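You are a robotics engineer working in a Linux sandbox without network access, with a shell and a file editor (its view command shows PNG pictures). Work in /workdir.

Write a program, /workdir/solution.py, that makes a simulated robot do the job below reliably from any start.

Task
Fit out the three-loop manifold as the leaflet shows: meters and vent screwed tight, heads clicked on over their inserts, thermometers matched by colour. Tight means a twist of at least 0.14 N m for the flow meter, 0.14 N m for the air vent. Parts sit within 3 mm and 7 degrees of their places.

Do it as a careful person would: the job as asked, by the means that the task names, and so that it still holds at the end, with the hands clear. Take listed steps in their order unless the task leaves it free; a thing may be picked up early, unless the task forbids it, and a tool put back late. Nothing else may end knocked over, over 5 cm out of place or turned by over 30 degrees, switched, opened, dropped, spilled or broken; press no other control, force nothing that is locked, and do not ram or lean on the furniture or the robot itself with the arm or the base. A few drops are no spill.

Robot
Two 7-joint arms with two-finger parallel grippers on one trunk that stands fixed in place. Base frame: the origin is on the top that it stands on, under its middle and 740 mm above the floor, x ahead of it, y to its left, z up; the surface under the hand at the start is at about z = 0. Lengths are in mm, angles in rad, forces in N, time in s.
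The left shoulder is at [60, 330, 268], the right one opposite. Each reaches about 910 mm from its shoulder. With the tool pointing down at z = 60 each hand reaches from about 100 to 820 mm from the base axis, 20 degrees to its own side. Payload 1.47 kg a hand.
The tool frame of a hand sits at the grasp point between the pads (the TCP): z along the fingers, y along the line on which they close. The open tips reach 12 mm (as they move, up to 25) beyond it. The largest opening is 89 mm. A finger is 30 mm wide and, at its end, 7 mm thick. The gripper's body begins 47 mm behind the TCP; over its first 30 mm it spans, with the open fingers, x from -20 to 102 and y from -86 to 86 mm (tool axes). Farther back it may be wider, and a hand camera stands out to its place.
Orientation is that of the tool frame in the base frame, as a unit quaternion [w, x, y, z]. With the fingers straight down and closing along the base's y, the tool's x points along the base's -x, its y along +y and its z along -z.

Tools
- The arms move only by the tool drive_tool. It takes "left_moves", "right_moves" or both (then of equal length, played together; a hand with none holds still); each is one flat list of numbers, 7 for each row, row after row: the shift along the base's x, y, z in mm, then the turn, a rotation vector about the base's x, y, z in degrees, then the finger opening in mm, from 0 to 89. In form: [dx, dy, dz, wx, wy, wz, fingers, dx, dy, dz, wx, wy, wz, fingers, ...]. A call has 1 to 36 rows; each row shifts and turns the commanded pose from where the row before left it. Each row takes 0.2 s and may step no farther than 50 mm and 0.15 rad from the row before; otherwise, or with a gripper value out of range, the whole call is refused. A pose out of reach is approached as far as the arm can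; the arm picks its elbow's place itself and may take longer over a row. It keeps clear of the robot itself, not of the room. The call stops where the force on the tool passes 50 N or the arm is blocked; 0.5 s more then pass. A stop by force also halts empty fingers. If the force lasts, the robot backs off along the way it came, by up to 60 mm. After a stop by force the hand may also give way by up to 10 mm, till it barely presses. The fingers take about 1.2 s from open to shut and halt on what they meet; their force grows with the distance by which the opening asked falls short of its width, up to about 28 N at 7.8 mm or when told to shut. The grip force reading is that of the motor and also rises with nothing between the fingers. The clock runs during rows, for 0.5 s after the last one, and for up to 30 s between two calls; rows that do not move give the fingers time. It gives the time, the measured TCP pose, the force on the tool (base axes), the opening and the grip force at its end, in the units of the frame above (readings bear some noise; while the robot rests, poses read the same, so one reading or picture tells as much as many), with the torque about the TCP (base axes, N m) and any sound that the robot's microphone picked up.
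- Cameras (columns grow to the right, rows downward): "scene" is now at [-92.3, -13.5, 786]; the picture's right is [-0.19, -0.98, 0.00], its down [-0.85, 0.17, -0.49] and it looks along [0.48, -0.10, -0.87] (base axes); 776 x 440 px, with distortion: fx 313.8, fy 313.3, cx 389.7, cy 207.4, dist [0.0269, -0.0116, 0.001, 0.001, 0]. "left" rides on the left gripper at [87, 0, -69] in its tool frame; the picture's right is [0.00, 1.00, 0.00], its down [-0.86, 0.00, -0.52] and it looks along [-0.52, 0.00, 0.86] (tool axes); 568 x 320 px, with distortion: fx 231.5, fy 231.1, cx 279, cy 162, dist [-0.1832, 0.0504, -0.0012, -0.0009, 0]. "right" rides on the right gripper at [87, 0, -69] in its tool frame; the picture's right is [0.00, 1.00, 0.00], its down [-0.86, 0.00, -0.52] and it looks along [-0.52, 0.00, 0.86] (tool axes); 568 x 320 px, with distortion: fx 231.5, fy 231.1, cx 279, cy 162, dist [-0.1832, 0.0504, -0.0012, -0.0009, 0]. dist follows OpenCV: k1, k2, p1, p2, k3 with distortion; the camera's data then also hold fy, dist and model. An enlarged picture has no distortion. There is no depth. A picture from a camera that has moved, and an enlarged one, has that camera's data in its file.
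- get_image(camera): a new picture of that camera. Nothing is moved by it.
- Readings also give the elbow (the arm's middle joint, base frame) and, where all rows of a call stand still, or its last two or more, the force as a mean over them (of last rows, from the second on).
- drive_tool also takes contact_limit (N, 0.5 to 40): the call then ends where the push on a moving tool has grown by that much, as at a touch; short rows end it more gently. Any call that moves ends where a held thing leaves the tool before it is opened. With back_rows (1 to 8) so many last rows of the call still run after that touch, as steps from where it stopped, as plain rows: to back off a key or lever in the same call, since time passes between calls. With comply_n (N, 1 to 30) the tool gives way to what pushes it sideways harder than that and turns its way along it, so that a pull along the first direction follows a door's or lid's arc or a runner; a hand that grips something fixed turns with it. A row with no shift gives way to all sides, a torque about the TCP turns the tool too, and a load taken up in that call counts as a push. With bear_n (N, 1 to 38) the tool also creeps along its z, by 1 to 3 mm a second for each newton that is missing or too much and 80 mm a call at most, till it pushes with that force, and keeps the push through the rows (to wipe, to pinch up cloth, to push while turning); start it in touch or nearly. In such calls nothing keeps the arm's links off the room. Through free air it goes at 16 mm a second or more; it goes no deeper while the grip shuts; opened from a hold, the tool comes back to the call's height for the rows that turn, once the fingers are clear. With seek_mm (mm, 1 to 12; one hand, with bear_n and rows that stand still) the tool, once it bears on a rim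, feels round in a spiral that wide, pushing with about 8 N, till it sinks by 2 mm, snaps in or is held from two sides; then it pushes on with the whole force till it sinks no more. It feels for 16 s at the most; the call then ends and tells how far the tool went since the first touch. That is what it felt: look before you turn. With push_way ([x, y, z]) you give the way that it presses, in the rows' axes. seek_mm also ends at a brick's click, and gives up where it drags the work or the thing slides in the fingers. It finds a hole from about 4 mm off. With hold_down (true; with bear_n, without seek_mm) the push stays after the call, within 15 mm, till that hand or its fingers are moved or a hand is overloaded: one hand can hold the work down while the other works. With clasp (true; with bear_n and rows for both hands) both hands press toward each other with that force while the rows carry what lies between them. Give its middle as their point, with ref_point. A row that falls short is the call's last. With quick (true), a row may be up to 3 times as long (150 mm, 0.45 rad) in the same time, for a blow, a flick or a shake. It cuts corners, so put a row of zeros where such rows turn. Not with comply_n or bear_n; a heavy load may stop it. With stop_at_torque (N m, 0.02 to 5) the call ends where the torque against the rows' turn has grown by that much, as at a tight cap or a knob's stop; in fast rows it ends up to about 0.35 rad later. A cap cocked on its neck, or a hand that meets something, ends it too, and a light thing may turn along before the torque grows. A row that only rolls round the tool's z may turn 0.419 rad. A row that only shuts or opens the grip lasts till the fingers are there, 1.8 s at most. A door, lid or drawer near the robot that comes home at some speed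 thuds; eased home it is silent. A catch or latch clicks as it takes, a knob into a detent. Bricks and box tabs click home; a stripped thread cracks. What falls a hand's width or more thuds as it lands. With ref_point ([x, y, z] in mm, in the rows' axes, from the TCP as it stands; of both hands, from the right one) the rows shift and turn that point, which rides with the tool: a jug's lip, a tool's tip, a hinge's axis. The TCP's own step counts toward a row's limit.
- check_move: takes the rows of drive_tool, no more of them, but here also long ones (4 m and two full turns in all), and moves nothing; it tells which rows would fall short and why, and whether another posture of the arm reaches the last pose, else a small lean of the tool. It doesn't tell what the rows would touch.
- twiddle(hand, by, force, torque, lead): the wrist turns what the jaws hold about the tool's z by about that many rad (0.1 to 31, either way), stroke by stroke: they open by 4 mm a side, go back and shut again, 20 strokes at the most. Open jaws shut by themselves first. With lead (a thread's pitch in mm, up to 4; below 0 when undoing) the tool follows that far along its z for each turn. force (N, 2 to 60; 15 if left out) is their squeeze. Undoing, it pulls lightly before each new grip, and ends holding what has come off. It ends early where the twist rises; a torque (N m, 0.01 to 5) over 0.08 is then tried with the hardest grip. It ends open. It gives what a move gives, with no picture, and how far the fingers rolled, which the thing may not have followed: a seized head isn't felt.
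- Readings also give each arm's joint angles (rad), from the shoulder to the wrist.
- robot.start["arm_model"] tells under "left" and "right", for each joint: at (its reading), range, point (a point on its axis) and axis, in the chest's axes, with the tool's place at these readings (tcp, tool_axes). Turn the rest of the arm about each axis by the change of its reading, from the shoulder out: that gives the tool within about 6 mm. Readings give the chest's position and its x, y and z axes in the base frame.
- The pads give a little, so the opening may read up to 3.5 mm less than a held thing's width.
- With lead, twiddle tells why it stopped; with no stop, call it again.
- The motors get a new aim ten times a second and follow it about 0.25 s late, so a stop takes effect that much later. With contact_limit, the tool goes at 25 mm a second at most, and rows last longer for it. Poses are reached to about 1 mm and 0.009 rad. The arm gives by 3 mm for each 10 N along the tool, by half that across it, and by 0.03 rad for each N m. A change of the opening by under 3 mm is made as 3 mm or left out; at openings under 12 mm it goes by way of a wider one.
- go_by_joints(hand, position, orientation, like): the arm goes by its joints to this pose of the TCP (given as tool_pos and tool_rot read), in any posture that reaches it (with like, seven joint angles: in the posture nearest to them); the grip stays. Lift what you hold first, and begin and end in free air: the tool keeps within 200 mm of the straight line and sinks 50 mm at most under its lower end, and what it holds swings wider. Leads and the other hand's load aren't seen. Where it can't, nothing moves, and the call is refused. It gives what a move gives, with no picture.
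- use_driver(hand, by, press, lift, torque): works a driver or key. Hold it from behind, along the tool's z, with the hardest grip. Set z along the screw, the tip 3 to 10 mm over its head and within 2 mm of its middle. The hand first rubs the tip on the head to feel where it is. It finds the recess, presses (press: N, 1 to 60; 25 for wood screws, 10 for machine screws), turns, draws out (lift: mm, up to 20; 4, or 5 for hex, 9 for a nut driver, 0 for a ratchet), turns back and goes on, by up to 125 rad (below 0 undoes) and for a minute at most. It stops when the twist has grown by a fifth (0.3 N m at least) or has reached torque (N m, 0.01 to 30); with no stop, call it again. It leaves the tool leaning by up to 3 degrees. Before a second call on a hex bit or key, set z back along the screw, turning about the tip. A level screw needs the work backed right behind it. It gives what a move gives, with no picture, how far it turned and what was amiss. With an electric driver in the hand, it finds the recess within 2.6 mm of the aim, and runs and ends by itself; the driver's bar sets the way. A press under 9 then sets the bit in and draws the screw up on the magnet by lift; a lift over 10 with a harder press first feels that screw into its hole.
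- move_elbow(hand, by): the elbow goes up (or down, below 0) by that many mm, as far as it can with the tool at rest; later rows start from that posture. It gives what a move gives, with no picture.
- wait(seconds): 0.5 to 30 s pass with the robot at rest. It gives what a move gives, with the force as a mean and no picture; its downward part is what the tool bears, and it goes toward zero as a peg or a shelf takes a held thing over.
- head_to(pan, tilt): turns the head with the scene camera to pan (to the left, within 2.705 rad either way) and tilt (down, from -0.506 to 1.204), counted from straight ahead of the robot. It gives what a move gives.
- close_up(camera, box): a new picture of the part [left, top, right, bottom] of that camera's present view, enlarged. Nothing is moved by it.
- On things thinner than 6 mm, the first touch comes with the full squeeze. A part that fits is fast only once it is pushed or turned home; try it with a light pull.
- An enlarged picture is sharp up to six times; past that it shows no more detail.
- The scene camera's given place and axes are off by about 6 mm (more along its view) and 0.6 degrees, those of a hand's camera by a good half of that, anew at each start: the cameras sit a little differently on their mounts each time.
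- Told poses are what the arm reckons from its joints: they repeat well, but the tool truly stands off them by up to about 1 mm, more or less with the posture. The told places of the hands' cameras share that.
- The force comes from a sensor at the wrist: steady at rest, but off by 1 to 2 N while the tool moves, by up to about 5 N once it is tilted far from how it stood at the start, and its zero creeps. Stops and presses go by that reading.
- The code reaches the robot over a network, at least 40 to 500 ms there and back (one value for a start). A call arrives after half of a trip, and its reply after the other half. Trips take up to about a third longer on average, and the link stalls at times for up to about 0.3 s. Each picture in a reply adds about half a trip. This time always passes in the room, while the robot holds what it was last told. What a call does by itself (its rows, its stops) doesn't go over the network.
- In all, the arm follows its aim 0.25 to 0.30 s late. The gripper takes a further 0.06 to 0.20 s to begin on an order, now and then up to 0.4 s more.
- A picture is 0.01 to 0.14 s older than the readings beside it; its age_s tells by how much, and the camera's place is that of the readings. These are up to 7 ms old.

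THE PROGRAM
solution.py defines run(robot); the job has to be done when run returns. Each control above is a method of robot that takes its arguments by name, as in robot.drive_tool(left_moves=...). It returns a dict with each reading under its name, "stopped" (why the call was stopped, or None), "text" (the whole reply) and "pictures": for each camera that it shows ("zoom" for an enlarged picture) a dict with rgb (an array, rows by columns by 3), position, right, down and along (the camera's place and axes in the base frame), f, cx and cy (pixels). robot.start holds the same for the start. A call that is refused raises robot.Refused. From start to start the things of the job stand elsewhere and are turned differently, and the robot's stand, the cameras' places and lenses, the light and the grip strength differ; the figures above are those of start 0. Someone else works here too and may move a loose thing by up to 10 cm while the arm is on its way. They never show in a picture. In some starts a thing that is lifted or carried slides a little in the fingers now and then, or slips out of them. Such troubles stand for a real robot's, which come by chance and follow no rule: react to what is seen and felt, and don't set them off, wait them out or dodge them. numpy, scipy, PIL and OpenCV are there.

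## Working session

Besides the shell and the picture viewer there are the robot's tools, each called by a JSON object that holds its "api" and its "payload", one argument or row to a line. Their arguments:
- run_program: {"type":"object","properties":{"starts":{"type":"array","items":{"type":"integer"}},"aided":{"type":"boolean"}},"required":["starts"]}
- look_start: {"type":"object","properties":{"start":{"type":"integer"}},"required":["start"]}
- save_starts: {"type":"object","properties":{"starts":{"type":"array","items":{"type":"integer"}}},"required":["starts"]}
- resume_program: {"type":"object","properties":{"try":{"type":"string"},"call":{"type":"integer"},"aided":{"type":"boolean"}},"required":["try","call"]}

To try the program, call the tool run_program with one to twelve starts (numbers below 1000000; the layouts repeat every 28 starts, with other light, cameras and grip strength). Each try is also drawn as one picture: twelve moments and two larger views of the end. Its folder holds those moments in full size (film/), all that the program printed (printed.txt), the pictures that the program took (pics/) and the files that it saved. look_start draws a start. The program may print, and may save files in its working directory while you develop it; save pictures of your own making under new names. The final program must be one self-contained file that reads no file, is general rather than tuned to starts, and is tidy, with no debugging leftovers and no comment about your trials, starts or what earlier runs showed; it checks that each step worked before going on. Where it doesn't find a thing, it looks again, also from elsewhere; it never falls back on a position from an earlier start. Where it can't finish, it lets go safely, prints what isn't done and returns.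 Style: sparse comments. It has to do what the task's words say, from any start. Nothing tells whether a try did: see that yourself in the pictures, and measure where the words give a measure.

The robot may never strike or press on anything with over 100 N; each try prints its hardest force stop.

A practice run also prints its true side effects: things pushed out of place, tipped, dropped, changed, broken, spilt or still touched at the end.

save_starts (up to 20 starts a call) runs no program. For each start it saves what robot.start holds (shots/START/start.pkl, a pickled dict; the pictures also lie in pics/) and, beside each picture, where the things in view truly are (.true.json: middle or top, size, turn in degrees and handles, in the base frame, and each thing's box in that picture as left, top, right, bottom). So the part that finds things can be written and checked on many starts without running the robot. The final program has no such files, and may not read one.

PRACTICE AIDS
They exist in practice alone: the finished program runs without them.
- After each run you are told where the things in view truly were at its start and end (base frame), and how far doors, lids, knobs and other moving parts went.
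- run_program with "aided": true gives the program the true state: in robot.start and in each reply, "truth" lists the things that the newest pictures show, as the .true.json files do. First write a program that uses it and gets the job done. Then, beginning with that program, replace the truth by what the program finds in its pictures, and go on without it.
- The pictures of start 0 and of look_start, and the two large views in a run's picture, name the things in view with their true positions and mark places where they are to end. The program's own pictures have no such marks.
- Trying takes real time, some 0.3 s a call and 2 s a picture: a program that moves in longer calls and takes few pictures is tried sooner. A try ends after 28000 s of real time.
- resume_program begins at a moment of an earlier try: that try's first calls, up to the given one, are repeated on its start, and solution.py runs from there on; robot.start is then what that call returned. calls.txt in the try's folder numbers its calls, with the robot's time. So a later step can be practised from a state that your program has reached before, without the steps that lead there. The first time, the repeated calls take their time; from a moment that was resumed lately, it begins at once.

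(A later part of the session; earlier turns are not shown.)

```bash
cd /workdir && cp /tmp/final_v3.py solution.py && python3 -c "import ast;ast.parse(open('solution.py').read())" && wc solution.py && diff -r src /tmp/src_backup11; python3 dev/entries.py 045 | head -80
```

```text
  2332  14814 114463 solution.py
diff -r src/2_kit.py /tmp/src_backup11/2_kit.py
21c21
<              ((11.5, 25.5, 14), (29, 60, 7)), (0, 54, 90, 100, 180), 10, 3.4, 5.5, 10)
---
>              ((11.5, 25.5, 14), (29, 60, 7)), (0, 54, 90, 100, 180), 10, 1.5, 5.5, 10)
23c23
<             ((11.5, 48.5, 16),), (0, 90), 10, 3.4, 5.5, 10)
---
>             ((11.5, 48.5, 16),), (0, 90), 10, 1.5, 5.5, 10)
air vent 4 depth pct [ 4.3  4.4  4.6  4.8  5.6  7.1  9.  11.2 11.7]
     (4.3, False, '3.7', ['0'], '045_start593', 350, '31.2', 0.54)
     (6.1, True, '4.3', ['3'], '045_start595', 423, '31.2', 0.54)
     (8.1, True, '4.4', ['7'], '045_start588', 492, '31.3', 0.0)
     (11.7, True, 'LOST', ['9'], '045_start595', 329, '31.6', 0.0)
flow meter 29 depth pct [3.5 3.6 3.6 3.8 4.5 5.2 6.  7.8 8.1]
     (None, True, 'retry', ['9'], '045_start590', 187, '14.9', 0.0)
     (None, True, 'retry', ['11'], '045_start593', 90, '27.5', 0.0)
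     (3.5, False, 'LOST', ['7'], '045_start588', 142, '28.1', 0.0)
     (3.6, True, '4.1', ['10'], '045_start588', 65, '27.7', 0.0)
     (3.6, True, '3.9', ['6'], '045_start593', 190, '27.5', 0.0)
     (4.0, False, 'LOST', ['9'], '045_start588', 271, '27.7', 0.0)
     (4.1, False, '4.5', ['7'], '045_start591', 237, '27.6', 0.0)
     (4.1, True, '4.4', ['7'], '045_start594', 215, '27.6', 0.0)
     (4.4, False, 'LOST', ['10'], '045_start591', 92, '27.6', 0.0)
     (4.6, False, '4.6', ['6'], '045_start589', 211, '27.5', 0.0)
     (4.9, False, 'LOST', ['8'], '045_start590', 65, '27.6', 0.0)
     (4.9, True, '3.9', ['6'], '045_start593', 268, '27.2', 0.0)
     (5.0, False, 'LOST', ['11'], '045_start590', 321, '27.9', 0.0)
     (5.4, False, 'LOST', ['10'], '045_start594', 93, '27.2', 0.0)
     (5.6, True, '4.4', ['9'], '045_start590', 194, '14.9', 0.0)
     (5.7, False, 'LOST', ['8'], '045_start599', 64, '27.5', 0.0)
     (5.8, True, '4.4', ['0'], '045_start588', 185, '28.1', 0.64)
     (6.0, True, '4.5', ['6'], '045_start595', 166, '27.6', 0.0)
     (6.4, True, '4.6', ['8'], '045_start599', 159, '28.0', 0.0)
     (6.8, False, '4.6', ['6'], '045_start589', 109, '27.5', 0.5)
     (7.4, True, '4.4', ['8'], '045_start595', 113, '27.6', 0.0)
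     (7.9, True, 'LOST', ['8'], '045_start589', 67, '14.7', 0.0)
     (8.1, True, '4.4', ['9'], '045_start595', 252, '27.6', 0.0)
```

```bash
cd /workdir; ls runs | tail -20; wc -l src/*
```

```text
043_start576
043_start577
043_start578
043_start579
043_start580
043_start581
043_start582
043_start583
044_start584
044_start585
044_start586
044_start587
045_start588
045_start589
045_start590
045_start591
045_start593
045_start594
045_start595
045_start599
   262 src/1_base.py
    75 src/2_kit.py
   198 src/3_view.py
   130 src/4_body.py
   381 src/5_motion.py
   122 src/6_scene.py
   212 src/7_find.py
   334 src/8_plan.py
   246 src/9_bench.py
   372 src/9_job.py
  2332 total
```

```bash
cd /workdir && cat src/9_job.py; cat src/2_kit.py
```

```text
# ---------------------------------------------------------------- the job

TWIST, LEAD = 0.28, 1.5     # N m to which threads are tightened, mm per turn
APPROACH = 26               # height over a mouth at which a held part is measured for the last time
DETOUR = 2.5                # cost of putting a part down and taking it anew
HOPELESS = 17               # cost from which a part counts as hemmed in


def fit_hold(hold, view, p, R):
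    """The hold as a view from the hand at this pose shows it; the part may have slid down between the pads.

    Fitted are its slide, its shifts across and along the pads, its twist, and the error of the camera's depth.
    """
    foot, axes = hold.part_at(p, R)
    pivot, sag = p + 12 * R[:, 2], -way_up(R)
    ways = np.stack([sag, R[:, 1], np.cross(sag, R[:, 1]), np.zeros(3), R @ GAZE], 1)

    def pose_of(x):
        twist = turn(R[:, 1] * x[3])
        return pivot + ways @ x + twist @ (foot - pivot), twist @ axes

    def fit_from(x, sigma, spans):
        return fit_edges(hold.kind.body, [view], pose_of, x, sigma, spans)

    best = fit_from(np.zeros(5), vec(1.2, 0.3, 1.0, 0.02, 2), (2.5, 1.2))
    for enough, slides in ((0.75, (0, 6)), (0.45, (12, 18, 24))):
        if best.support < enough:
            fits = [fit_from(vec(slide, 0, 0, angle, 0), vec(4, 0.3, 1.5, 0.15, 2), (4, 2, 1.2))
                    for slide, angle in grid(slides, (-0.2, 0, 0.2))]
            best = max([best] + fits, key=lambda fit: fit.support + 0.07 * (fit is best) - 0.011 * abs(fit.x[0]))
    seen, axes = pose_of(best.x * (1, 1, 1, 1, 0))
    if best.support < 0.3 or (norm(seen - foot) < 1.5 and abs(best.x[3]) < 0.045):
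        return hold
    return replace(hold, p=(p - seen) @ axes, R=axes.T @ R)


def line_up(arm, hold, foot):
    """The tool pose at which a part, held like this, stands upright with its foot at a point."""
    p, R = arm.pose
    R = between(hold.part_at(p, R)[1][:, 2], Z) @ R
    return foot + R @ hold.R.T @ hold.p, R


class Fitter:
    """Brings the parts to their ports one by one and fastens them."""

    def __init__(self, robot):
        self.bench = Bench(robot)

    def fit_out(self):
        self.bench.take_stock()
        for port in self.bench.ports:
            self.complete(port)

    def complete(self, port):
        impasses = 0
        for attempt in range(24):
            try:
                if port.part is None:
                    self.fetch(port, attempt)
                if port.part:
                    return self.fasten(port)
            except Trouble as trouble:
                print(f"{port.kind.name}: {trouble}")
                self.recover()
                impasses += isinstance(trouble, Impasse)
                if impasses == 5:
                    break
        raise Trouble(f"the {port.kind.name} could not be fitted")

    def recover(self):
        """Leaves both hands empty and in free air."""
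        for arm in self.bench.arms:
            for _ in range(3):
                with suppress(Trouble):
                    if self.still_holds(arm):
                        self.put_down(arm)
            with suppress(Trouble):
                if arm.hold:
                    self.lower(arm, arm.pose[0] * (1, 1, 0))
                arm.withdraw()
            arm.above = None

    # ------------------------------------------------------------ taking

    def fetch(self, port, attempt):
        """Brings a part nearer to its port: into it if it can be gripped for that, else to a better place."""
        part = self.bench.locate(port.kind)
        shapes = self.bench.obstacles(part)
        direct = best_grasp(self.port_planners(part, shapes), part, side_holds(part.kind))
        aside = self.plan_aside(part, shapes) if direct.cost > DETOUR + 1 else direct
        part.failures += 1
        if min(direct.cost, aside.cost) > HOPELESS:
            self.unblock(part)
        elif direct.cost > aside.cost + DETOUR + attempt:
            self.move_aside(part, aside)
        else:
            self.take(part, direct)
            self.set_in(direct.arm, port, direct.setting)

    def port_planners(self, part, shapes):
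        port = next(port for port in self.bench.ports if port.kind is part.kind and not port.is_done)
        return [Planner(arm, shapes, port_goals(port.foot(port.kind.entry))) for arm in self.bench.arms_for(port.mouth)]

    def table_planners(self, part, shapes, arms):
        """Planners for leaving a part on the table, so that it is easy to take from there to its port."""
        onward = awkwardness(self.port_planners(part, self.bench.obstacles(part)), part.kind, side_holds(part.kind))
        return [Planner(arm, shapes, table_goals(part, self.bench.free_spots(arm, part), onward)) for arm in arms]

    def plan_aside(self, part, shapes):
        return best_grasp(self.table_planners(part, shapes, self.bench.arms_for(part.middle)), part,
                          side_holds(part.kind) + pinches(part.kind))

    def plan_slide(self, part):
        """The best way to slide a part to where it is easy to grip."""
        shapes, arms = self.bench.obstacles(part), self.bench.arms_for(part.middle)
        takers = [Planner(arm, shapes) for arm in arms]
        goals = slide_goals(shapes, part, awkwardness(takers, part.kind, side_holds(part.kind) + pinches(part.kind)))
        grasps = [Planner(arm, self.bench.cores(part), goals).grasp(part, straddles(part.kind), [0]) for arm in arms]
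        return min(grasps, key=lambda grasp: grasp.cost, default=Grasp(np.inf))

    def unblock(self, part):
        """Frees a part that is hemmed in: clears a neighbour away, takes it with little play, or slides it out."""
        bench = self.bench
        for other in sorted(bench.parts, key=lambda other: norm(other.middle - part.middle))[1:3]:
            if (other.failures < 3 and bench.is_wanted(other.kind)
                    and self.plan_aside(part, bench.obstacles(part, other)).cost < HOPELESS):
                grasp = self.plan_aside(other, bench.obstacles(other))
                if grasp.cost < HOPELESS:
                    other.failures += 1
                    return self.move_aside(other, grasp)
        tight, slide = self.plan_aside(part, bench.cores(part)), self.plan_slide(part)
        if tight.cost < slide.cost:
            self.move_aside(part, tight)
        elif slide.arm:
            self.slide(part, slide)
        else:
            raise Impasse("it cannot be gripped")

    def move_aside(self, part, grasp):
        self.take(part, grasp)
        self.put_down(grasp.arm, grasp.setting)

    def slide(self, part, grasp):
        """Sets the finger tips astride a part and slides it."""
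        arm, stand = grasp.arm, grasp.stand
        arm.grip(grasp.hold.width)
        arm.hover(stand)
        arm.missed.append(stand)
        arm.glide(stand.p + 12 * way_up(stand.R), stand.R, step=5, contact_limit=4)
        if arm.glide(stand.p - 6 * way_up(stand.R), step=1.2, contact_limit=3) and norm(arm.pose[0] - stand.p) < 5:
            foot, axes = grasp.hold.part_at(grasp.setting.p, grasp.setting.R)
            shift = (foot - part.p) * (1, 1, 0)
            twist = between(unit(part.axis * (1, 1, 0)), unit(axes[:, 2] * (1, 1, 0)))
            p, R = arm.pose
            arm.glide(p - 1.5 * Z)
            arm.glide(part.p + shift + twist @ (p - part.p) - 2 * Z, twist @ R, step=3, contact_limit=10)
            self.bench.parts.remove(part)
            self.bench.parts.append(replace(part, p=part.p + shift, axis=twist @ part.axis))
        arm.withdraw()

    def take(self, part, grasp):
        bench, arm, hold, stand = self.bench, grasp.arm, grasp.hold, grasp.stand
        arm.grip(grasp.opening)
        arm.hover(stand)
        seen = refine(part, [arm.view(part.middle, 55)], bench.obstacles(part))
        shift = (seen.middle - part.middle) @ stand.R[:, 1]
        if (seen.score < 0.25 and part.failures < 3) or abs(shift) > 4:
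            raise Trouble("it is no longer where it was")
        target = stand.p + stand.R[:, 1] * shift * (seen.score > 0.4) * 0.7
        arm.glide(target + stand.rise * (way_up(stand.R) + arm.lean), stand.R)
        if arm.glide(target, step=3, contact_limit=4) and norm(arm.pose[0] - target) > 2.5:
            arm.missed.append(stand)
            raise Trouble("the fingers met something on their way down")
        gap = arm.grip(0)
        if not (hold.width - 4 < gap < hold.width + 2 if hold.is_firm else gap > 8):
            arm.missed += [stand] * (gap > 2.5)
            arm.grip(max(grasp.opening, gap + 4))
            raise Trouble(f"the fingers shut to {gap:.0f} mm, not on the part as planned")
        p, R = arm.pose
        miss = (p - stand.p) @ R * (1, 0, 1)
        arm.hold = replace(hold, p=hold.p + hold.R @ miss)
        bench.parts.remove(part)
        if grasp.slide is not None and not self.ease_out(arm, part, grasp.slide):
            arm.missed.append(stand)
            self.lower(arm, vec(*arm.pose[0][:2], p[2] - 2))
            raise Trouble("it is caught under something")
        arm.withdraw()

    def ease_out(self, arm, part, slide):
        """Slides a gripped part out from under what overhangs it and raises it; tells whether it came free."""
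        p, R = arm.pose
        arm.glide(p + HOIST * Z, step=1.5, contact_limit=4)
        arm.glide(slid(p[None], part.middle, slide[None])[0, 0] + HOIST * Z, spin(2, slide[2]) @ R, step=3,
                  contact_limit=6)
        return not arm.glide(arm.pose[0] + 45 * way_up(arm.pose[1]), step=3, contact_limit=6)

    # ------------------------------------------------------------ carrying and putting

    def still_holds(self, arm):
        if arm.hold and arm.gap < arm.hold.width - 4:
            self.bench.link.call("wait", seconds=1)
            if arm.gap < 2.5:
                self.bench.last_seen[arm.hold.kind] = arm.pose[0]
                arm.hold = None
            else:
                arm.hold = replace(arm.hold, width=arm.gap, is_firm=False)
        return arm.hold is not None

    def measure_hold(self, arm):
        """Checks how the part sits in the fingers; tells how far its foot has strayed from what was thought."""
        if not self.still_holds(arm):
            raise Trouble("it slipped out of the fingers")
        before = self.held_part(arm)
        if arm.hold.is_firm:
            arm.hold = fit_hold(arm.hold, arm.view(before.middle, 45), *arm.pose)
        return norm(self.held_part(arm).p - before.p)

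    def held_part(self, arm):
        foot, axes = arm.hold.part_at(*arm.pose)
        return Part(arm.hold.kind, foot, axes[:, 2], CREDIBLE + 0.2)

    def carry(self, arm, goals, stand):
        """Brings the held part over the stand, or else over the best of the goals that the arm gets to."""
        for _ in range(4):
            stand = stand or Planner(arm, self.bench.obstacles(), goals).setting(arm.hold)
            if stand.p is None:
                break
            with suppress(Trouble):
                arm.hover(stand)
                return stand
            self.measure_hold(arm)
            stand = None
        raise Trouble("it cannot be brought to its place as it is held")

    def let_go(self, arm):
        arm.hold = None
        arm.grip(min(arm.gap + RELEASE, WIDEST))

    def lower(self, arm, target):
        """Lowers the held part until it bears on something, and leaves it there."""
        arm.above = arm.above or arm.pose[0][2]
        arm.glide(target, step=2, contact_limit=3)
        if self.still_holds(arm):
            self.bench.parts.append(self.held_part(arm))
            self.let_go(arm)
        arm.withdraw()

    def put_down(self, arm, stand=None):
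        arm.withdraw()
        if self.measure_hold(arm) > 4:
            stand = None
        planner, = self.table_planners(self.held_part(arm), self.bench.obstacles(), [arm])
        stand = self.carry(arm, planner.goals, stand)
        arm.glide(stand.p + 22 * way_up(stand.R), stand.R, step=10, contact_limit=5)
        self.lower(arm, stand.p - 20 * way_up(stand.R))

    def set_in(self, arm, port, stand):
        """Puts the held part into the mouth of its port and lets go."""
        kind, goals = port.kind, port_goals(port.foot(port.kind.entry))
        self.carry(arm, goals, stand if self.measure_hold(arm) < 4 else None)
        for _ in range(4):
            if not arm.hold.is_firm:
                break
            stopped = arm.glide(*line_up(arm, arm.hold, port.foot(-APPROACH)), step=10, contact_limit=5)
            if self.measure_hold(arm) > 4:
                self.carry(arm, goals, None)
            elif not stopped and self.enter(arm, port):
                if kind is INSERT:
                    arm.press(22, self.held_part(arm).p[2] - port.foot(kind.seat + 1)[2])
                port.fill(kind.entry)
                self.let_go(arm)
                return arm.withdraw()
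        raise Trouble("it does not go into the port")

    def enter(self, arm, port):
        """Lowers the held part into the mouth, feeling round for it if need be; tells whether it is in."""
        def is_in():
            return arm.gap < 2.5 or port.mouth[2] - self.held_part(arm).p[2] > port.kind.caught

        arm.glide(*line_up(arm, arm.hold, port.foot(4 - APPROACH)), step=3)
        arm.glide(arm.pose[0] - (APPROACH + port.kind.entry) * Z, step=1.8, contact_limit=3)
        arm.push(9, 7)
        if not is_in():
            arm.drive(arm.rows_to(arm.pose[0]) * 4, seek_mm=5, bear_n=6, push_way=[0, 0, -1])
        return is_in()

    # ------------------------------------------------------------ fastening

    def come_over(self, port):
        """Brings a hand over the part in a port; gives its arm and the way in which it is to touch the part."""
        bench, kind = self.bench, port.kind
        goals = port_goals(port.foot(kind.seat))
        ways = [(top_hold(kind), touches(kind)[0])] if kind in (METER, VENT) else [(t, t) for t in touches(kind)]
        for _ in range(4):
            planners = [Planner(arm, bench.obstacles(port.part), goals) for arm in bench.arms_for(port.mouth)]
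            choices = [(planner.setting(hold), planner.arm, touch) for planner in planners for hold, touch in ways]
            stand, arm, touch = min(choices, key=lambda way: way[0].cost + 0.7 * way[1].is_parked + way[2].cost)
            if stand.p is None:
                break
            with suppress(Trouble):
                arm.grip(touch.width)
                arm.hover(stand)
                return arm, touch
        raise Trouble("no hand gets over its port")

    def feel(self, arm, port, touch):
        """Sets the finger tips on the part in a port; tells how far it stands above its seat."""
        seated, R = line_up(arm, touch, port.foot(port.kind.seat))
        above = seated + (port.kind.seat + 10) * Z
        if arm.pose[0][2] < above[2] - 3:
            arm.glide(vec(*arm.pose[0][:2], above[2]), step=8)
        arm.glide(above, R, step=12, contact_limit=4)
        arm.grip(touch.width)
        arm.glide(seated - 6 * Z, step=1.5, contact_limit=2.5)
        excess = arm.pose[0][2] - seated[2]
        if excess < -4:
            port.part = None
            self.bench.last_seen[port.kind] = port.mouth
            raise Trouble("it is not in its port")
        port.fill(port.kind.seat - excess)
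        return excess

    def screw(self, arm, port):
        """Turns the part in a port until it is tight."""
        hold = top_hold(port.kind)
        arm.glide(arm.pose[0] + 7 * Z)
        arm.grip(hold.width + 13)
        target = port.part.p + hold.p
        if arm.glide(target, step=3, contact_limit=4) and norm(arm.pose[0] - target) > 2.5:
            raise Trouble("the fingers do not get round it")
        for _ in range(4):
            reply = self.bench.link.call("twiddle", hand=arm.hand, by=25, force=15, torque=TWIST, lead=LEAD)
            arm.opening = arm.gap
            if "rose to the torque" in reply["text"]:
                return
        raise Trouble("it does not get tight")

    def fasten(self, port):
        """Screws or presses the part in a port home, and feels that it is."""
        arm, touch = self.come_over(port)
        excess = self.feel(arm, port, touch)
        if port.kind in (METER, VENT):
            self.screw(arm, port)
            excess = self.feel(arm, port, touch)
        else:
            is_fast = port.kind is not HEAD
            for force in (34, 43) if port.kind in (INSERT, HEAD) else (6, 12):
                if excess > 1.2 or not is_fast:
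                    is_fast |= arm.press(force, excess + 3)
                    excess = self.feel(arm, port, touch)
        arm.withdraw()
        if excess > 2:
            raise Trouble(f"it stands {excess:.0f} mm above its seat")
        port.is_done = True


def run(robot):
    fitter = Fitter(robot)
    try:
        fitter.fit_out()
    except Trouble as trouble:
        print(f"Stopped: {trouble}")
        fitter.recover()
    for arm in fitter.bench.arms:
        with suppress(Trouble):
            arm.park()
    missing = [kind.name for k, (kind, _) in enumerate(PORTS)
               if not fitter.bench.ports or not fitter.bench.ports[k].is_done]
    print("Not done: " + ", ".join(missing) if missing else "The manifold is fitted out.")


@dataclass(eq=False)
class Kind:
    name: str
    body: Lathe
    grips: tuple    # stretches (from, to, radius) that may be gripped, the best first
    tilts: tuple    # degrees from upright at which it rests on a level top
    sunk: float     # depth at which it stands in its holder
    caught: float   # depth under the port's mouth from which it may be let go of
    entry: float    # depth at which it rests before it is fastened
    seat: float     # depth at which it is home


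def dial(name, colour):
    body = Lathe([(0, 20, 3.7, 1, 0, PALE), (20, 35, 20, 1.5, 1.5, colour)], face=(16.3, PALE))
    return Kind(name, body, ((21.5, 33.5, 20), (2, 18.5, 3.7)), (0, 50, 90, 180), 19.5, 8, 20, 20)


METER = Kind("flow meter", Lathe([(0, 10, 6.7, 1, 0, BRASS), (10, 27, 14, 1.5, 1.5, RED), (27, 62, 7, 0, 1.5, GLASS)]),
             ((11.5, 25.5, 14), (29, 60, 7)), (0, 54, 90, 100, 180), 10, 3.4, 5.5, 10)
VENT = Kind("air vent", Lathe([(0, 10, 5.5, 1, 0, BRASS), (10, 50, 16, 1.5, 1.5, BRASS), (50, 60, 4.5, 0, 1, DARK)]),
            ((11.5, 48.5, 16),), (0, 90), 10, 3.4, 5.5, 10)
INSERT = Kind("valve insert",
              Lathe([(0, 12, 7, 1.2, 0, BRASS), (12, 26, 11.6, 1.5, 1.5, BRASS), (26, 30, 1.6, 0, 0.3, PALE)]),
              ((13.5, 24.5, 11.6),), (0, 67, 90, 157), 12, 1.5, 2.5, 12)
HEAD = Kind("actuator head", Lathe([(0, 2.4, 20, 1, 0, PALE), (2.4, 9.9, 20, 0, 0, PALE), (9.9, 54, 20, 0, 1.5, PALE)],
                                   face=(8, BLUE), bore=13, seams=(2.4, 9.9)),
            ((2, 52, 20),), (0, 90, 180), 0, -4, 5.5, 13.5)
RED_DIAL, BLUE_DIAL = dial("red thermometer", RED), dial("blue thermometer", BLUE)

# The manifold's frame lies on the table under its middle loop, with x from the return to the flow bar.
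LOOPS = (65, 0, -65)
PORTS = ([(METER, vec(46, y, 94.5)) for y in LOOPS] + [(VENT, vec(46, -127.7, 94.5))]
         + [(kind, vec(-46, y, 77.5)) for kind in (INSERT, HEAD) for y in LOOPS]
         + [(RED_DIAL, vec(46, 137, 100.3)), (BLUE_DIAL, vec(-46, 137, 80.3))])
RIMS = {METER: (12.2, 9.0), VENT: (10.6, 7.5), INSERT: (12.5, 8.4), RED_DIAL: (8.8, 5.4), BLUE_DIAL: (8.8, 5.4)}
BOARD = box((-99, 99), (-180.5, 229), (0, 12))
HOLDERS = (vec(60, 85, 12), vec(25, 115, 12))
LEAFLET = vec(96.5, 210, 265)


def manifold_shapes():
    shapes = [BOARD] + [box((-86, 86), (y - 11, y + 11), (10, 15.5)) for y in (-97.5, 101)]
    for x, z, foot in ((46, 65, 6), (-46, 45, 4)):
        shapes += [box((x - 16, x + 16), (-151.5, 163), (z - 16, z + 16)), rod((x, -161, z), (x, 219, z), 14),
                   rod((x, 163, z), (x, 174, z), 16), box((x - 21, x + 21), (192, 206), (z + 10, z + 33))]
        shapes += [box((x - 16, x + 16), (y - 11, y + 11), (10, z)) for y in (-97.5, 101)]
        shapes += [rod((x, y, z), (x - 37, y, z), 10.5) for y in LOOPS]
        shapes += [rod((x, y, z), (x, y, z + 16 + foot), 16 if x < 0 else 14.5) for y in LOOPS]
    return shapes + [rod(mouth - 25 * Z, mouth, RIMS[kind][0]) for kind, mouth in PORTS if kind in RIMS]


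@dataclass(eq=False)
class Part:
    kind: Kind
    p: np.ndarray
    axis: np.ndarray
    score: float = 0.0
    at_rest: bool = False
    sightings: int = 0
    failures: int = 0

    @property
    def R(self):
        """Its axes; if it lies, their x points up."""
        return spin(2, np.arctan2(-self.axis[1], -self.axis[0])) @ spin(1, -angle_of(self.axis, Z))

    @property
    def middle(self):
        return self.p + self.axis * self.kind.body.length / 2

    @cached_property
    def shapes(self):
        return [shape.moved(self.p, self.R) for shape in self.kind.body.shapes]
```

```bash
cd /workdir && cat /tmp/h_tilt.py | tail -60; sed -n 55,100p runs/045_start599/log.txt | cut -c1-260
```

```text
_wrap(Arm, 'step_along', lambda s, r: _r(s.joints, 2))
_fw = Arm.follow
def _f(self, a, b):
    ok = _fw(self, a, b)
    if not ok: L('    STRAY', self.hand[0], _r(b, 2), _r(self.joints, 2), _r(self.pose[0] - link_frames(self.hand, b)[7][0]), _r(rotvec(self.pose[1] @ link_frames(self.hand, b)[7][1].T), 3))
    return ok
Arm.follow = _f
_tr = Arm.travel
def _t(self, goal):
    t0 = _S['link'].state['t'] if _S['link'] else 0; _S['quiet'] = True
    try: _tr(self, goal)
    except Trouble as e: L('!! travel', self.hand, e, 'from', _r(self.joints, 3), 'to', _r(goal, 3), _r(link_frames(self.hand, goal)[7][0], 0)); raise
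    finally: _S['quiet'] = False
    d = np.abs(self.joints - goal).max()
    L('    TRAVEL', 'ODD' * int(d > .4), self.hand[0], _r(self.pose[0], 0), f"dev {d:.2f} dt {_S['link'].state['t'] - t0:.1f}", *((_r(goal, 2), _r(self.joints, 2)) if d > .2 else ()))
Arm.travel = _t
_rf = refine
def refine(part, views, blinds):
    out = _rf(part, views, blinds)
    import sys
    if sys._getframe(1).f_code.co_name != 'identify':
        L('LAST', _ps(out), 'shift', _r(out.middle - part.middle), _dump('last', views=[_vw(v) for v in views], part=_pt(part), out=_pt(out), blinds=[_sh(s) for s in blinds]))
    return out
_run = run
def run(robot):
    t0 = _tm.time()
    try: _run(robot)
    except Exception: L(_tb.format_exc()); print(_tb.format_exc()[-900:])
    b = _S.get('bench')
    if b and b.ports:
        _S['link'].call('get_image', camera='scene'); bad = []
        for port in b.ports:
            c = port.foot(port.kind.seat) + Z * port.kind.body.length / 2
            T = [t for t in _S['truth'] if t['name'] == port.kind.name and norm(c - t['centre']) < 30]
            L('END', port.kind.name, [(_r(t['centre'] - c), t['tilt']) for t in T])
            if T and (norm(T[0]['centre'] - c) > 2 or T[0]['tilt'] > 3): bad.append((port.kind.name, _r(T[0]['centre'] - c), T[0]['tilt']))
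        if bad: print('OFF', bad)
    print(f"sim {_S['link'].state['t']:.0f} real {_tm.time() - t0:.0f} cpu {_tm.process_time():.0f}")
_cp = Fitter.complete
def _cp1(self, port):
    if port.kind is INSERT: raise Trouble('enough')
    _cp(self, port)
Fitter.complete = _cp1
_mh = Fitter.measure_hold; _si = Fitter.set_in; _rng = np.random.default_rng(int(_tm.time() * 1000) % 99991); _done = set()
def _si1(self, arm, port, stand):
    _S['skew'] = None
    if id(port) not in _done:
        _done.add(id(port)); _S['skew'] = rad(_rng.choice([-1, 1]) * _rng.uniform(6, 12))
    try: _si(self, arm, port, stand)
    finally: _S['skew'] = None; _S['frozen'] = False
def _mh1(self, arm):
    if _S.get('frozen'):
        if not self.still_holds(arm): raise Trouble('it slipped out of the fingers')
        L('HOLD', arm.hold.kind.name, 'sup [0.0]', f"Ttilt {abs(np.degrees(_S['skew'])):.0f}"); return 0.0
    out = _mh(self, arm)
    if _S.get('skew') is not None and arm.hold.is_firm:
        h = arm.hold; T = turn(h.R[:, 1] * _S['skew']); c = h.p + 12 * h.R[:, 2]
        arm.hold = replace(h, p=c + T @ (h.p - c), R=T @ h.R); _S['frozen'] = True; L('SKEW', _r(np.degrees(_S['skew']))); return 9.0
    return out
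Fitter.set_in = _si1; Fitter.measure_hold = _mh1
 157.1 #97     drive l [0.8, -0.3, -78.9, 0.0, 0.0, 0.0] {'contact_limit': 4} -> [312.2, -183.2, 34.7] gap 41.9 F [-0.4, 0.2, -0.4] 
 158.6 #98     drive l [0.0, 0.0, 0.0, 0.0, 0.0, 0.0]  -> [312.3, -183.4, 34.9] gap 27.5 F [-0.6, 0.4, -0.3] 
 162.6 #99     drive l [-0.1, 0.1, 80.0, 0.0, 0.0, 0.0] {'contact_limit': 15} -> [312.4, -183.0, 115.7] gap 27.5 F [-0.1, 0.6, -0.9] 
 162.6 #99 SET_IN [336.4, 169.5, 94.5]
 162.6 #100 HOLD flow meter sup [0.58, 0.59, 0.59, 0.46, 0.6, 0.47, 0.36] dfoot [0.0, 0.0, 0.0] dang 0.0 before err [-0.7, -0.5, 0.8] Ttilt 90 after err [-0.7, -0.5, 0.8] Ttilt 90 tilt 90.5 hold_100_4
 162.6 #100 SKEW -7.6
 162.6 #100 HOVER left [355.0, 180.0, 117.0] tilt 70
 176.5 #105     TRAVEL  l [355.0, 180.0, 187.0] dev 0.10 dt 13.9
 178.9 #107     drive l [0.3, 0.1, -38.8, 0.1, -0.3, 0.0] {'contact_limit': 5} -> [355.7, 179.8, 147.8] gap 27.5 F [-1.4, 0.0, -1.5] 
 178.9 #107 HOLD flow meter sup [0.0] Ttilt 8
 178.9 #107 ENTER [336.4, 169.5, 94.5]
 180.1 #108     drive l [-0.6, 0.4, -3.7, -0.4, 0.4, -0.0]  -> [354.5, 181.0, 144.3] gap 27.5 F [-1.7, 0.1, -1.7] 
 184.1 #109     drive l [0.0, 0.0, -31.5, 0.0, 0.0, 0.0] {'contact_limit': 3} -> [355.1, 180.8, 118.1] gap 27.5 F [-1.0, 0.5, -1.7] ['stopped in row 17 (left hand): the force on the tool changed by as much as was asked; the commanded pose now l']
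 185.4 #110     drive l [0.0, 0.0, -9.0, 0.0, 0.0, 0.0] {'contact_limit': 7, 'comply_n': 1.5} -> [356.7, 181.6, 116.4] gap 27.5 F [-1.6, 0.1, -1.6] ['stopped in row 4 (left hand): the force on the tool changed by as much as was asked; the commanded pose now li
 185.4 #110 LET_GO foot [337.9, 170.8, 88.8]
 186.8 #111     drive l [0.0, 0.0, 0.0, 0.0, 0.0, 0.0]  -> [356.7, 181.6, 116.4] gap 36.5 F [-1.7, 0.2, -1.2] 
 190.3 #112     drive l [-0.0, 0.0, 70.5, 0.0, 0.0, 0.0] {'contact_limit': 15} -> [356.3, 181.7, 187.4] gap 36.5 F [-1.5, -0.1, -1.3] 
 190.3 #112 FASTEN flow meter
 192.0 #113     drive l [0.0, 0.0, 0.0, 0.0, 0.0, 0.0]  -> [356.3, 181.6, 187.2] gap 0.0 F [-1.5, 0.0, -1.3] 
 192.0 #113 HOVER left [336.0, 169.0, 122.0] tilt 0
 198.5 #116     TRAVEL  l [336.0, 170.0, 192.0] dev 0.17 dt 6.5
 198.5 #117 FEEL tilt 0
 199.6 #118     drive l [0.1, -0.8, -1.1, -0.3, -0.2, -0.0] {'contact_limit': 4} -> [336.3, 169.0, 190.7] gap 0.0 F [0.2, 0.8, 0.1] 
 203.9 #119     drive l [0.1, 0.5, -26.0, 0.0, 0.0, 0.0] {'contact_limit': 2.5} -> [336.9, 169.2, 165.6] gap 0.0 F [0.3, 0.8, 0.1] 
 203.9 #119 !! feel it is not in its port
 203.9 #119 !! fasten it is not in its port
 203.9 #119 RECOVER 
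 205.7 #120     drive l [0.0, -0.0, 26.2, 0.0, 0.0, 0.0] {'contact_limit': 15} -> [336.6, 169.3, 191.6] gap 0.0 F [0.0, 0.7, 0.0] 
 205.7 #120 FETCH flow meter 1
 217.4 #125     TRAVEL  l [40.0, 730.0, 358.0] dev 0.05 dt 11.7
 226.5 #129     TRAVEL  r [178.0, -148.0, 210.0] dev 0.11 dt 9.1
 230.1 #133     TRAVEL  r [136.0, -89.0, 201.0] dev 0.01 dt 3.6
 230.1 #134 HOLDER [25.0, 115.0, 12.0] 0.34 [304.4, -121.7, 12.0] -89 err [0.4, -1.7, 0.0] Ttilt 0
 230.1 #134 FIND 2 [161.0, -112.0, 14.0] 0.2s find_134_5
 230.1 #134        flow meter [161.0, -111.0, 14.0] tilt 90 sc 0.77 n2 rest1 err [0.7, -1.5, -0.0] Ttilt 90
 230.1 #134        actuator head [189.0, -238.0, 20.0] tilt 90 sc 0.71 n1 rest1 err [0.6, -1.1, -0.0] Ttilt 90
 230.1 #134 PLAN fetch flow meter 1316 cost 2.3 1.8s 
 230.1 #134 TAKE flow meter [161.0, -111.0, 14.0] tilt 90 sc 0.77 n2 rest1 err [0.7, -1.5, -0.0] Ttilt 90 arm left cost 2.3 w 28 firm True open 42.0 at [156.9, -108.2, 34.3] tilt 45 set [356.7, 169.5, 115.1] tilt 45
 233.9 #135     drive l [0.0, 0.0, 0.0, 0.0, 0.0, 0.0]  -> [39.7, 730.0, 358.1] gap 41.6 F [0.1, 0.7, -0.1] 
 233.9 #135 HOVER left [157.0, -108.0, 34.0] tilt 45
 246.5 #140     TRAVEL  r [40.0, -730.0, 359.0] dev 0.03 dt 12.6
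 262.8 #146     TRAVEL  l [156.0, -108.0, 114.0] dev 0.02 dt 16.3
 262.8 #148 LAST flow meter [160.0, -110.0, 14.0] tilt 89 sc 0.70 n0 rest1 err [-0.1, -0.0, 0.0] Ttilt 90 shift [-0.8, 1.4, 0.0] last_148_6
 264.3 #149     drive l [0.8, 0.3, -0.2, -0.0, -0.3, -0.0]  -> [157.8, -107.9, 113.4] gap 41.6 F [-1.3, 0.4, -0.2] 
 270.4 #150     drive l [-0.6, -0.0, -79.1, 0.0, 0.0, 0.0] {'contact_limit': 4} -> [157.9, -107.7, 34.7] gap 41.6 F [-1.3, 0.7, -0.4] 
 272.0 #151     drive l [0.0, 0.0, 0.0, 0.0, 0.0, 0.0]  -> [157.9, -107.5, 34.6] gap 27.5 F [-1.2, 0.7, -0.3] 
```

```bash
cd /workdir && grep -n "LET_GO\|not in its port\|SKEW" runs/045_start*/log.txt | cut -c1-140 | head -110; sed -n 105,116p runs/045_start599/calls.txt | cut -c1-200
```

```text
runs/045_start588/log.txt:61: 156.9 #102 SKEW 10.1
runs/045_start588/log.txt:71: 192.2 #116 LET_GO foot [336.7, -129.7, 90.9]
runs/045_start588/log.txt:117: 342.0 #160 LET_GO foot [131.6, -677.7, 13.8]
runs/045_start588/log.txt:138: 374.8 #180 SKEW -7.3
runs/045_start588/log.txt:147: 397.4 #191 LET_GO foot [335.7, -194.5, 91.0]
runs/045_start588/log.txt:157: 412.5 #199 !! feel it is not in its port
runs/045_start588/log.txt:158: 412.5 #199 !! fasten it is not in its port
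runs/045_start588/log.txt:191: 461.5 #229 LET_GO foot [334.9, -195.1, 88.7]
runs/045_start588/log.txt:246: 639.0 #279 LET_GO foot [130.2, -676.7, 16.4]
runs/045_start588/log.txt:267: 675.0 #300 SKEW -9.2
runs/045_start588/log.txt:276: 702.9 #314 LET_GO foot [337.3, -260.6, 90.5]
runs/045_start588/log.txt:286: 717.8 #322 !! feel it is not in its port
runs/045_start588/log.txt:287: 717.8 #322 !! fasten it is not in its port
runs/045_start588/log.txt:391: 891.7 #446 LET_GO foot [131.5, -678.9, 15.1]
runs/045_start588/log.txt:420: 948.0 #480 LET_GO foot [336.5, -260.9, 88.3]
runs/045_start588/log.txt:467:1118.3 #524 LET_GO foot [121.8, -671.9, 16.1]
runs/045_start588/log.txt:488:1151.6 #544 SKEW -6.6
runs/045_start588/log.txt:498:1189.1 #557 LET_GO foot [338.0, -324.6, 86.4]
runs/045_start589/log.txt:63: 182.6 #110 SKEW -7.9
runs/045_start589/log.txt:73: 210.9 #120 LET_GO foot [341.7, 169.8, 86.6]
runs/045_start589/log.txt:83: 227.4 #128 !! feel it is not in its port
runs/045_start589/log.txt:84: 227.4 #128 !! fasten it is not in its port
runs/045_start589/log.txt:114: 298.4 #165 LET_GO foot [335.8, 170.3, 87.7]
runs/045_start589/log.txt:161: 496.5 #218 LET_GO foot [78.7, -136.7, 14.0]
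runs/045_start589/log.txt:207: 594.1 #269 SKEW 6.2
runs/045_start589/log.txt:216: 616.9 #277 LET_GO foot [336.3, 105.1, 89.9]
runs/045_start590/log.txt:61: 171.9 #107 SKEW -7.8
runs/045_start590/log.txt:70: 192.8 #117 LET_GO foot [337.2, 168.5, 89.6]
runs/045_start590/log.txt:80: 208.8 #126 !! feel it is not in its port
runs/045_start590/log.txt:81: 208.8 #126 !! fasten it is not in its port
runs/045_start590/log.txt:108: 272.1 #161 LET_GO foot [300.4, -207.2, 15.2]
runs/045_start590/log.txt:139: 334.0 #191 LET_GO foot [335.6, 170.2, 88.9]
runs/045_start590/log.txt:183: 516.2 #239 SKEW 8.8
runs/045_start590/log.txt:200: 559.0 #254 LET_GO foot [334.3, 103.7, 88.9]
runs/045_start590/log.txt:293: 849.3 #372 LET_GO foot [375.4, 491.1, 13.8]
runs/045_start590/log.txt:317: 883.4 #392 SKEW -11.3
runs/045_start590/log.txt:326: 910.4 #402 LET_GO foot [336.5, 38.3, 89.5]
runs/045_start590/log.txt:336: 926.8 #411 !! feel it is not in its port
runs/045_start590/log.txt:337: 926.8 #411 !! fasten it is not in its port
runs/045_start591/log.txt:67: 160.9 #94 LET_GO foot [70.6, -734.5, 14.1]
runs/045_start591/log.txt:88: 202.0 #117 SKEW -10.3
runs/045_start591/log.txt:97: 230.1 #128 LET_GO foot [287.0, -180.0, 90.1]
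runs/045_start591/log.txt:107: 248.0 #137 !! feel it is not in its port
runs/045_start591/log.txt:108: 248.0 #137 !! fasten it is not in its port
runs/045_start591/log.txt:136: 307.8 #163 LET_GO foot [144.1, -759.7, 13.8]
runs/045_start591/log.txt:165: 368.9 #193 LET_GO foot [286.4, -179.8, 89.3]
runs/045_start591/log.txt:212: 546.4 #235 LET_GO foot [128.1, -737.6, 14.8]
runs/045_start591/log.txt:233: 579.8 #254 SKEW -7.0
runs/045_start591/log.txt:242: 603.9 #264 LET_GO foot [287.3, -246.3, 90.4]
runs/045_start593/log.txt:64: 154.7 #106 LET_GO foot [131.7, -563.8, 13.5]
runs/045_start593/log.txt:86: 184.9 #126 SKEW 11.2
runs/045_start593/log.txt:115: 237.7 #152 LET_GO foot [424.9, -382.0, 13.0]
runs/045_start593/log.txt:144: 286.7 #182 LET_GO foot [285.3, -180.4, 88.5]
runs/045_start593/log.txt:186: 433.6 #220 SKEW 6.3
runs/045_start593/log.txt:196: 456.1 #229 LET_GO foot [284.7, -244.2, 90.9]
runs/045_start593/log.txt:241: 612.8 #274 LET_GO foot [194.4, -613.8, 13.8]
runs/045_start593/log.txt:264: 643.9 #295 SKEW 6.4
runs/045_start593/log.txt:274: 669.0 #304 LET_GO foot [284.4, -309.7, 89.6]
runs/045_start593/log.txt:316: 797.5 #338 SKEW -11.2
runs/045_start593/log.txt:326: 808.8 #345 LET_GO foot [271.3, -591.8, 15.2]
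runs/045_start593/log.txt:355: 854.1 #374 LET_GO foot [285.2, -371.8, 90.2]
runs/045_start594/log.txt:67: 164.6 #114 LET_GO foot [422.3, -5.9, 15.0]
runs/045_start594/log.txt:89: 215.2 #144 SKEW -10.3
runs/045_start594/log.txt:98: 232.9 #153 LET_GO foot [287.1, -179.5, 89.1]
runs/045_start594/log.txt:108: 250.9 #163 !! feel it is not in its port
runs/045_start594/log.txt:109: 250.9 #163 !! fasten it is not in its port
runs/045_start594/log.txt:138: 313.5 #195 LET_GO foot [422.0, -57.5, 14.3]
runs/045_start594/log.txt:168: 379.8 #234 LET_GO foot [286.2, -180.2, 89.4]
runs/045_start594/log.txt:211: 533.5 #277 SKEW 7.2
runs/045_start594/log.txt:221: 560.2 #288 LET_GO foot [285.2, -245.1, 90.4]
runs/045_start595/log.txt:88: 222.4 #116 LET_GO foot [103.0, -796.1, 13.7]
runs/045_start595/log.txt:109: 261.3 #136 SKEW 7.9
runs/045_start595/log.txt:119: 292.1 #146 LET_GO foot [286.1, -179.6, 87.1]
runs/045_start595/log.txt:162: 433.2 #183 SKEW -6.4
runs/045_start595/log.txt:172: 457.6 #193 LET_GO foot [287.2, -244.9, 88.5]
runs/045_start595/log.txt:226: 628.8 #238 LET_GO foot [100.3, -719.3, 14.3]
runs/045_start595/log.txt:247: 665.3 #258 SKEW 8.8
runs/045_start595/log.txt:258: 698.9 #269 LET_GO foot [286.0, -310.4, 86.4]
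runs/045_start595/log.txt:304: 860.5 #312 LET_GO foot [70.4, -775.0, 15.7]
runs/045_start595/log.txt:325: 897.8 #333 SKEW 8.6
runs/045_start595/log.txt:335: 927.8 #344 LET_GO foot [288.6, -374.6, 82.8]
runs/045_start595/log.txt:345: 946.3 #353 !! feel it is not in its port
runs/045_start595/log.txt:346: 946.3 #353 !! fasten it is not in its port
runs/045_start595/log.txt:399:1044.2 #402 LET_GO foot [79.1, -795.8, 16.1]
runs/045_start595/log.txt:429:1111.4 #434 LET_GO foot [287.1, -373.6, 88.4]
runs/045_start599/log.txt:60: 162.6 #100 SKEW -7.6
runs/045_start599/log.txt:69: 185.4 #110 LET_GO foot [337.9, 170.8, 88.8]
runs/045_start599/log.txt:79: 203.9 #119 !! feel it is not in its port
runs/045_start599/log.txt:80: 203.9 #119 !! fasten it is not in its port
runs/045_start599/log.txt:112: 301.0 #164 LET_GO foot [336.0, 170.1, 89.3]
runs/045_start599/log.txt:155: 480.9 #215 SKEW 7.9
runs/045_start599/log.txt:165: 504.6 #224 LET_GO foot [335.6, 105.2, 88.1]
105 176.5 s drive_tool
106 176.6 s check_move
107 178.9 s drive_tool
108 180.1 s drive_tool
109 184.1 s drive_tool
110 185.4 s drive_tool
111 186.8 s drive_tool
112 190.3 s drive_tool
113 192.0 s drive_tool
114 192.3 s check_move
115 194.0 s drive_tool
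116 198.5 s drive_tool
```

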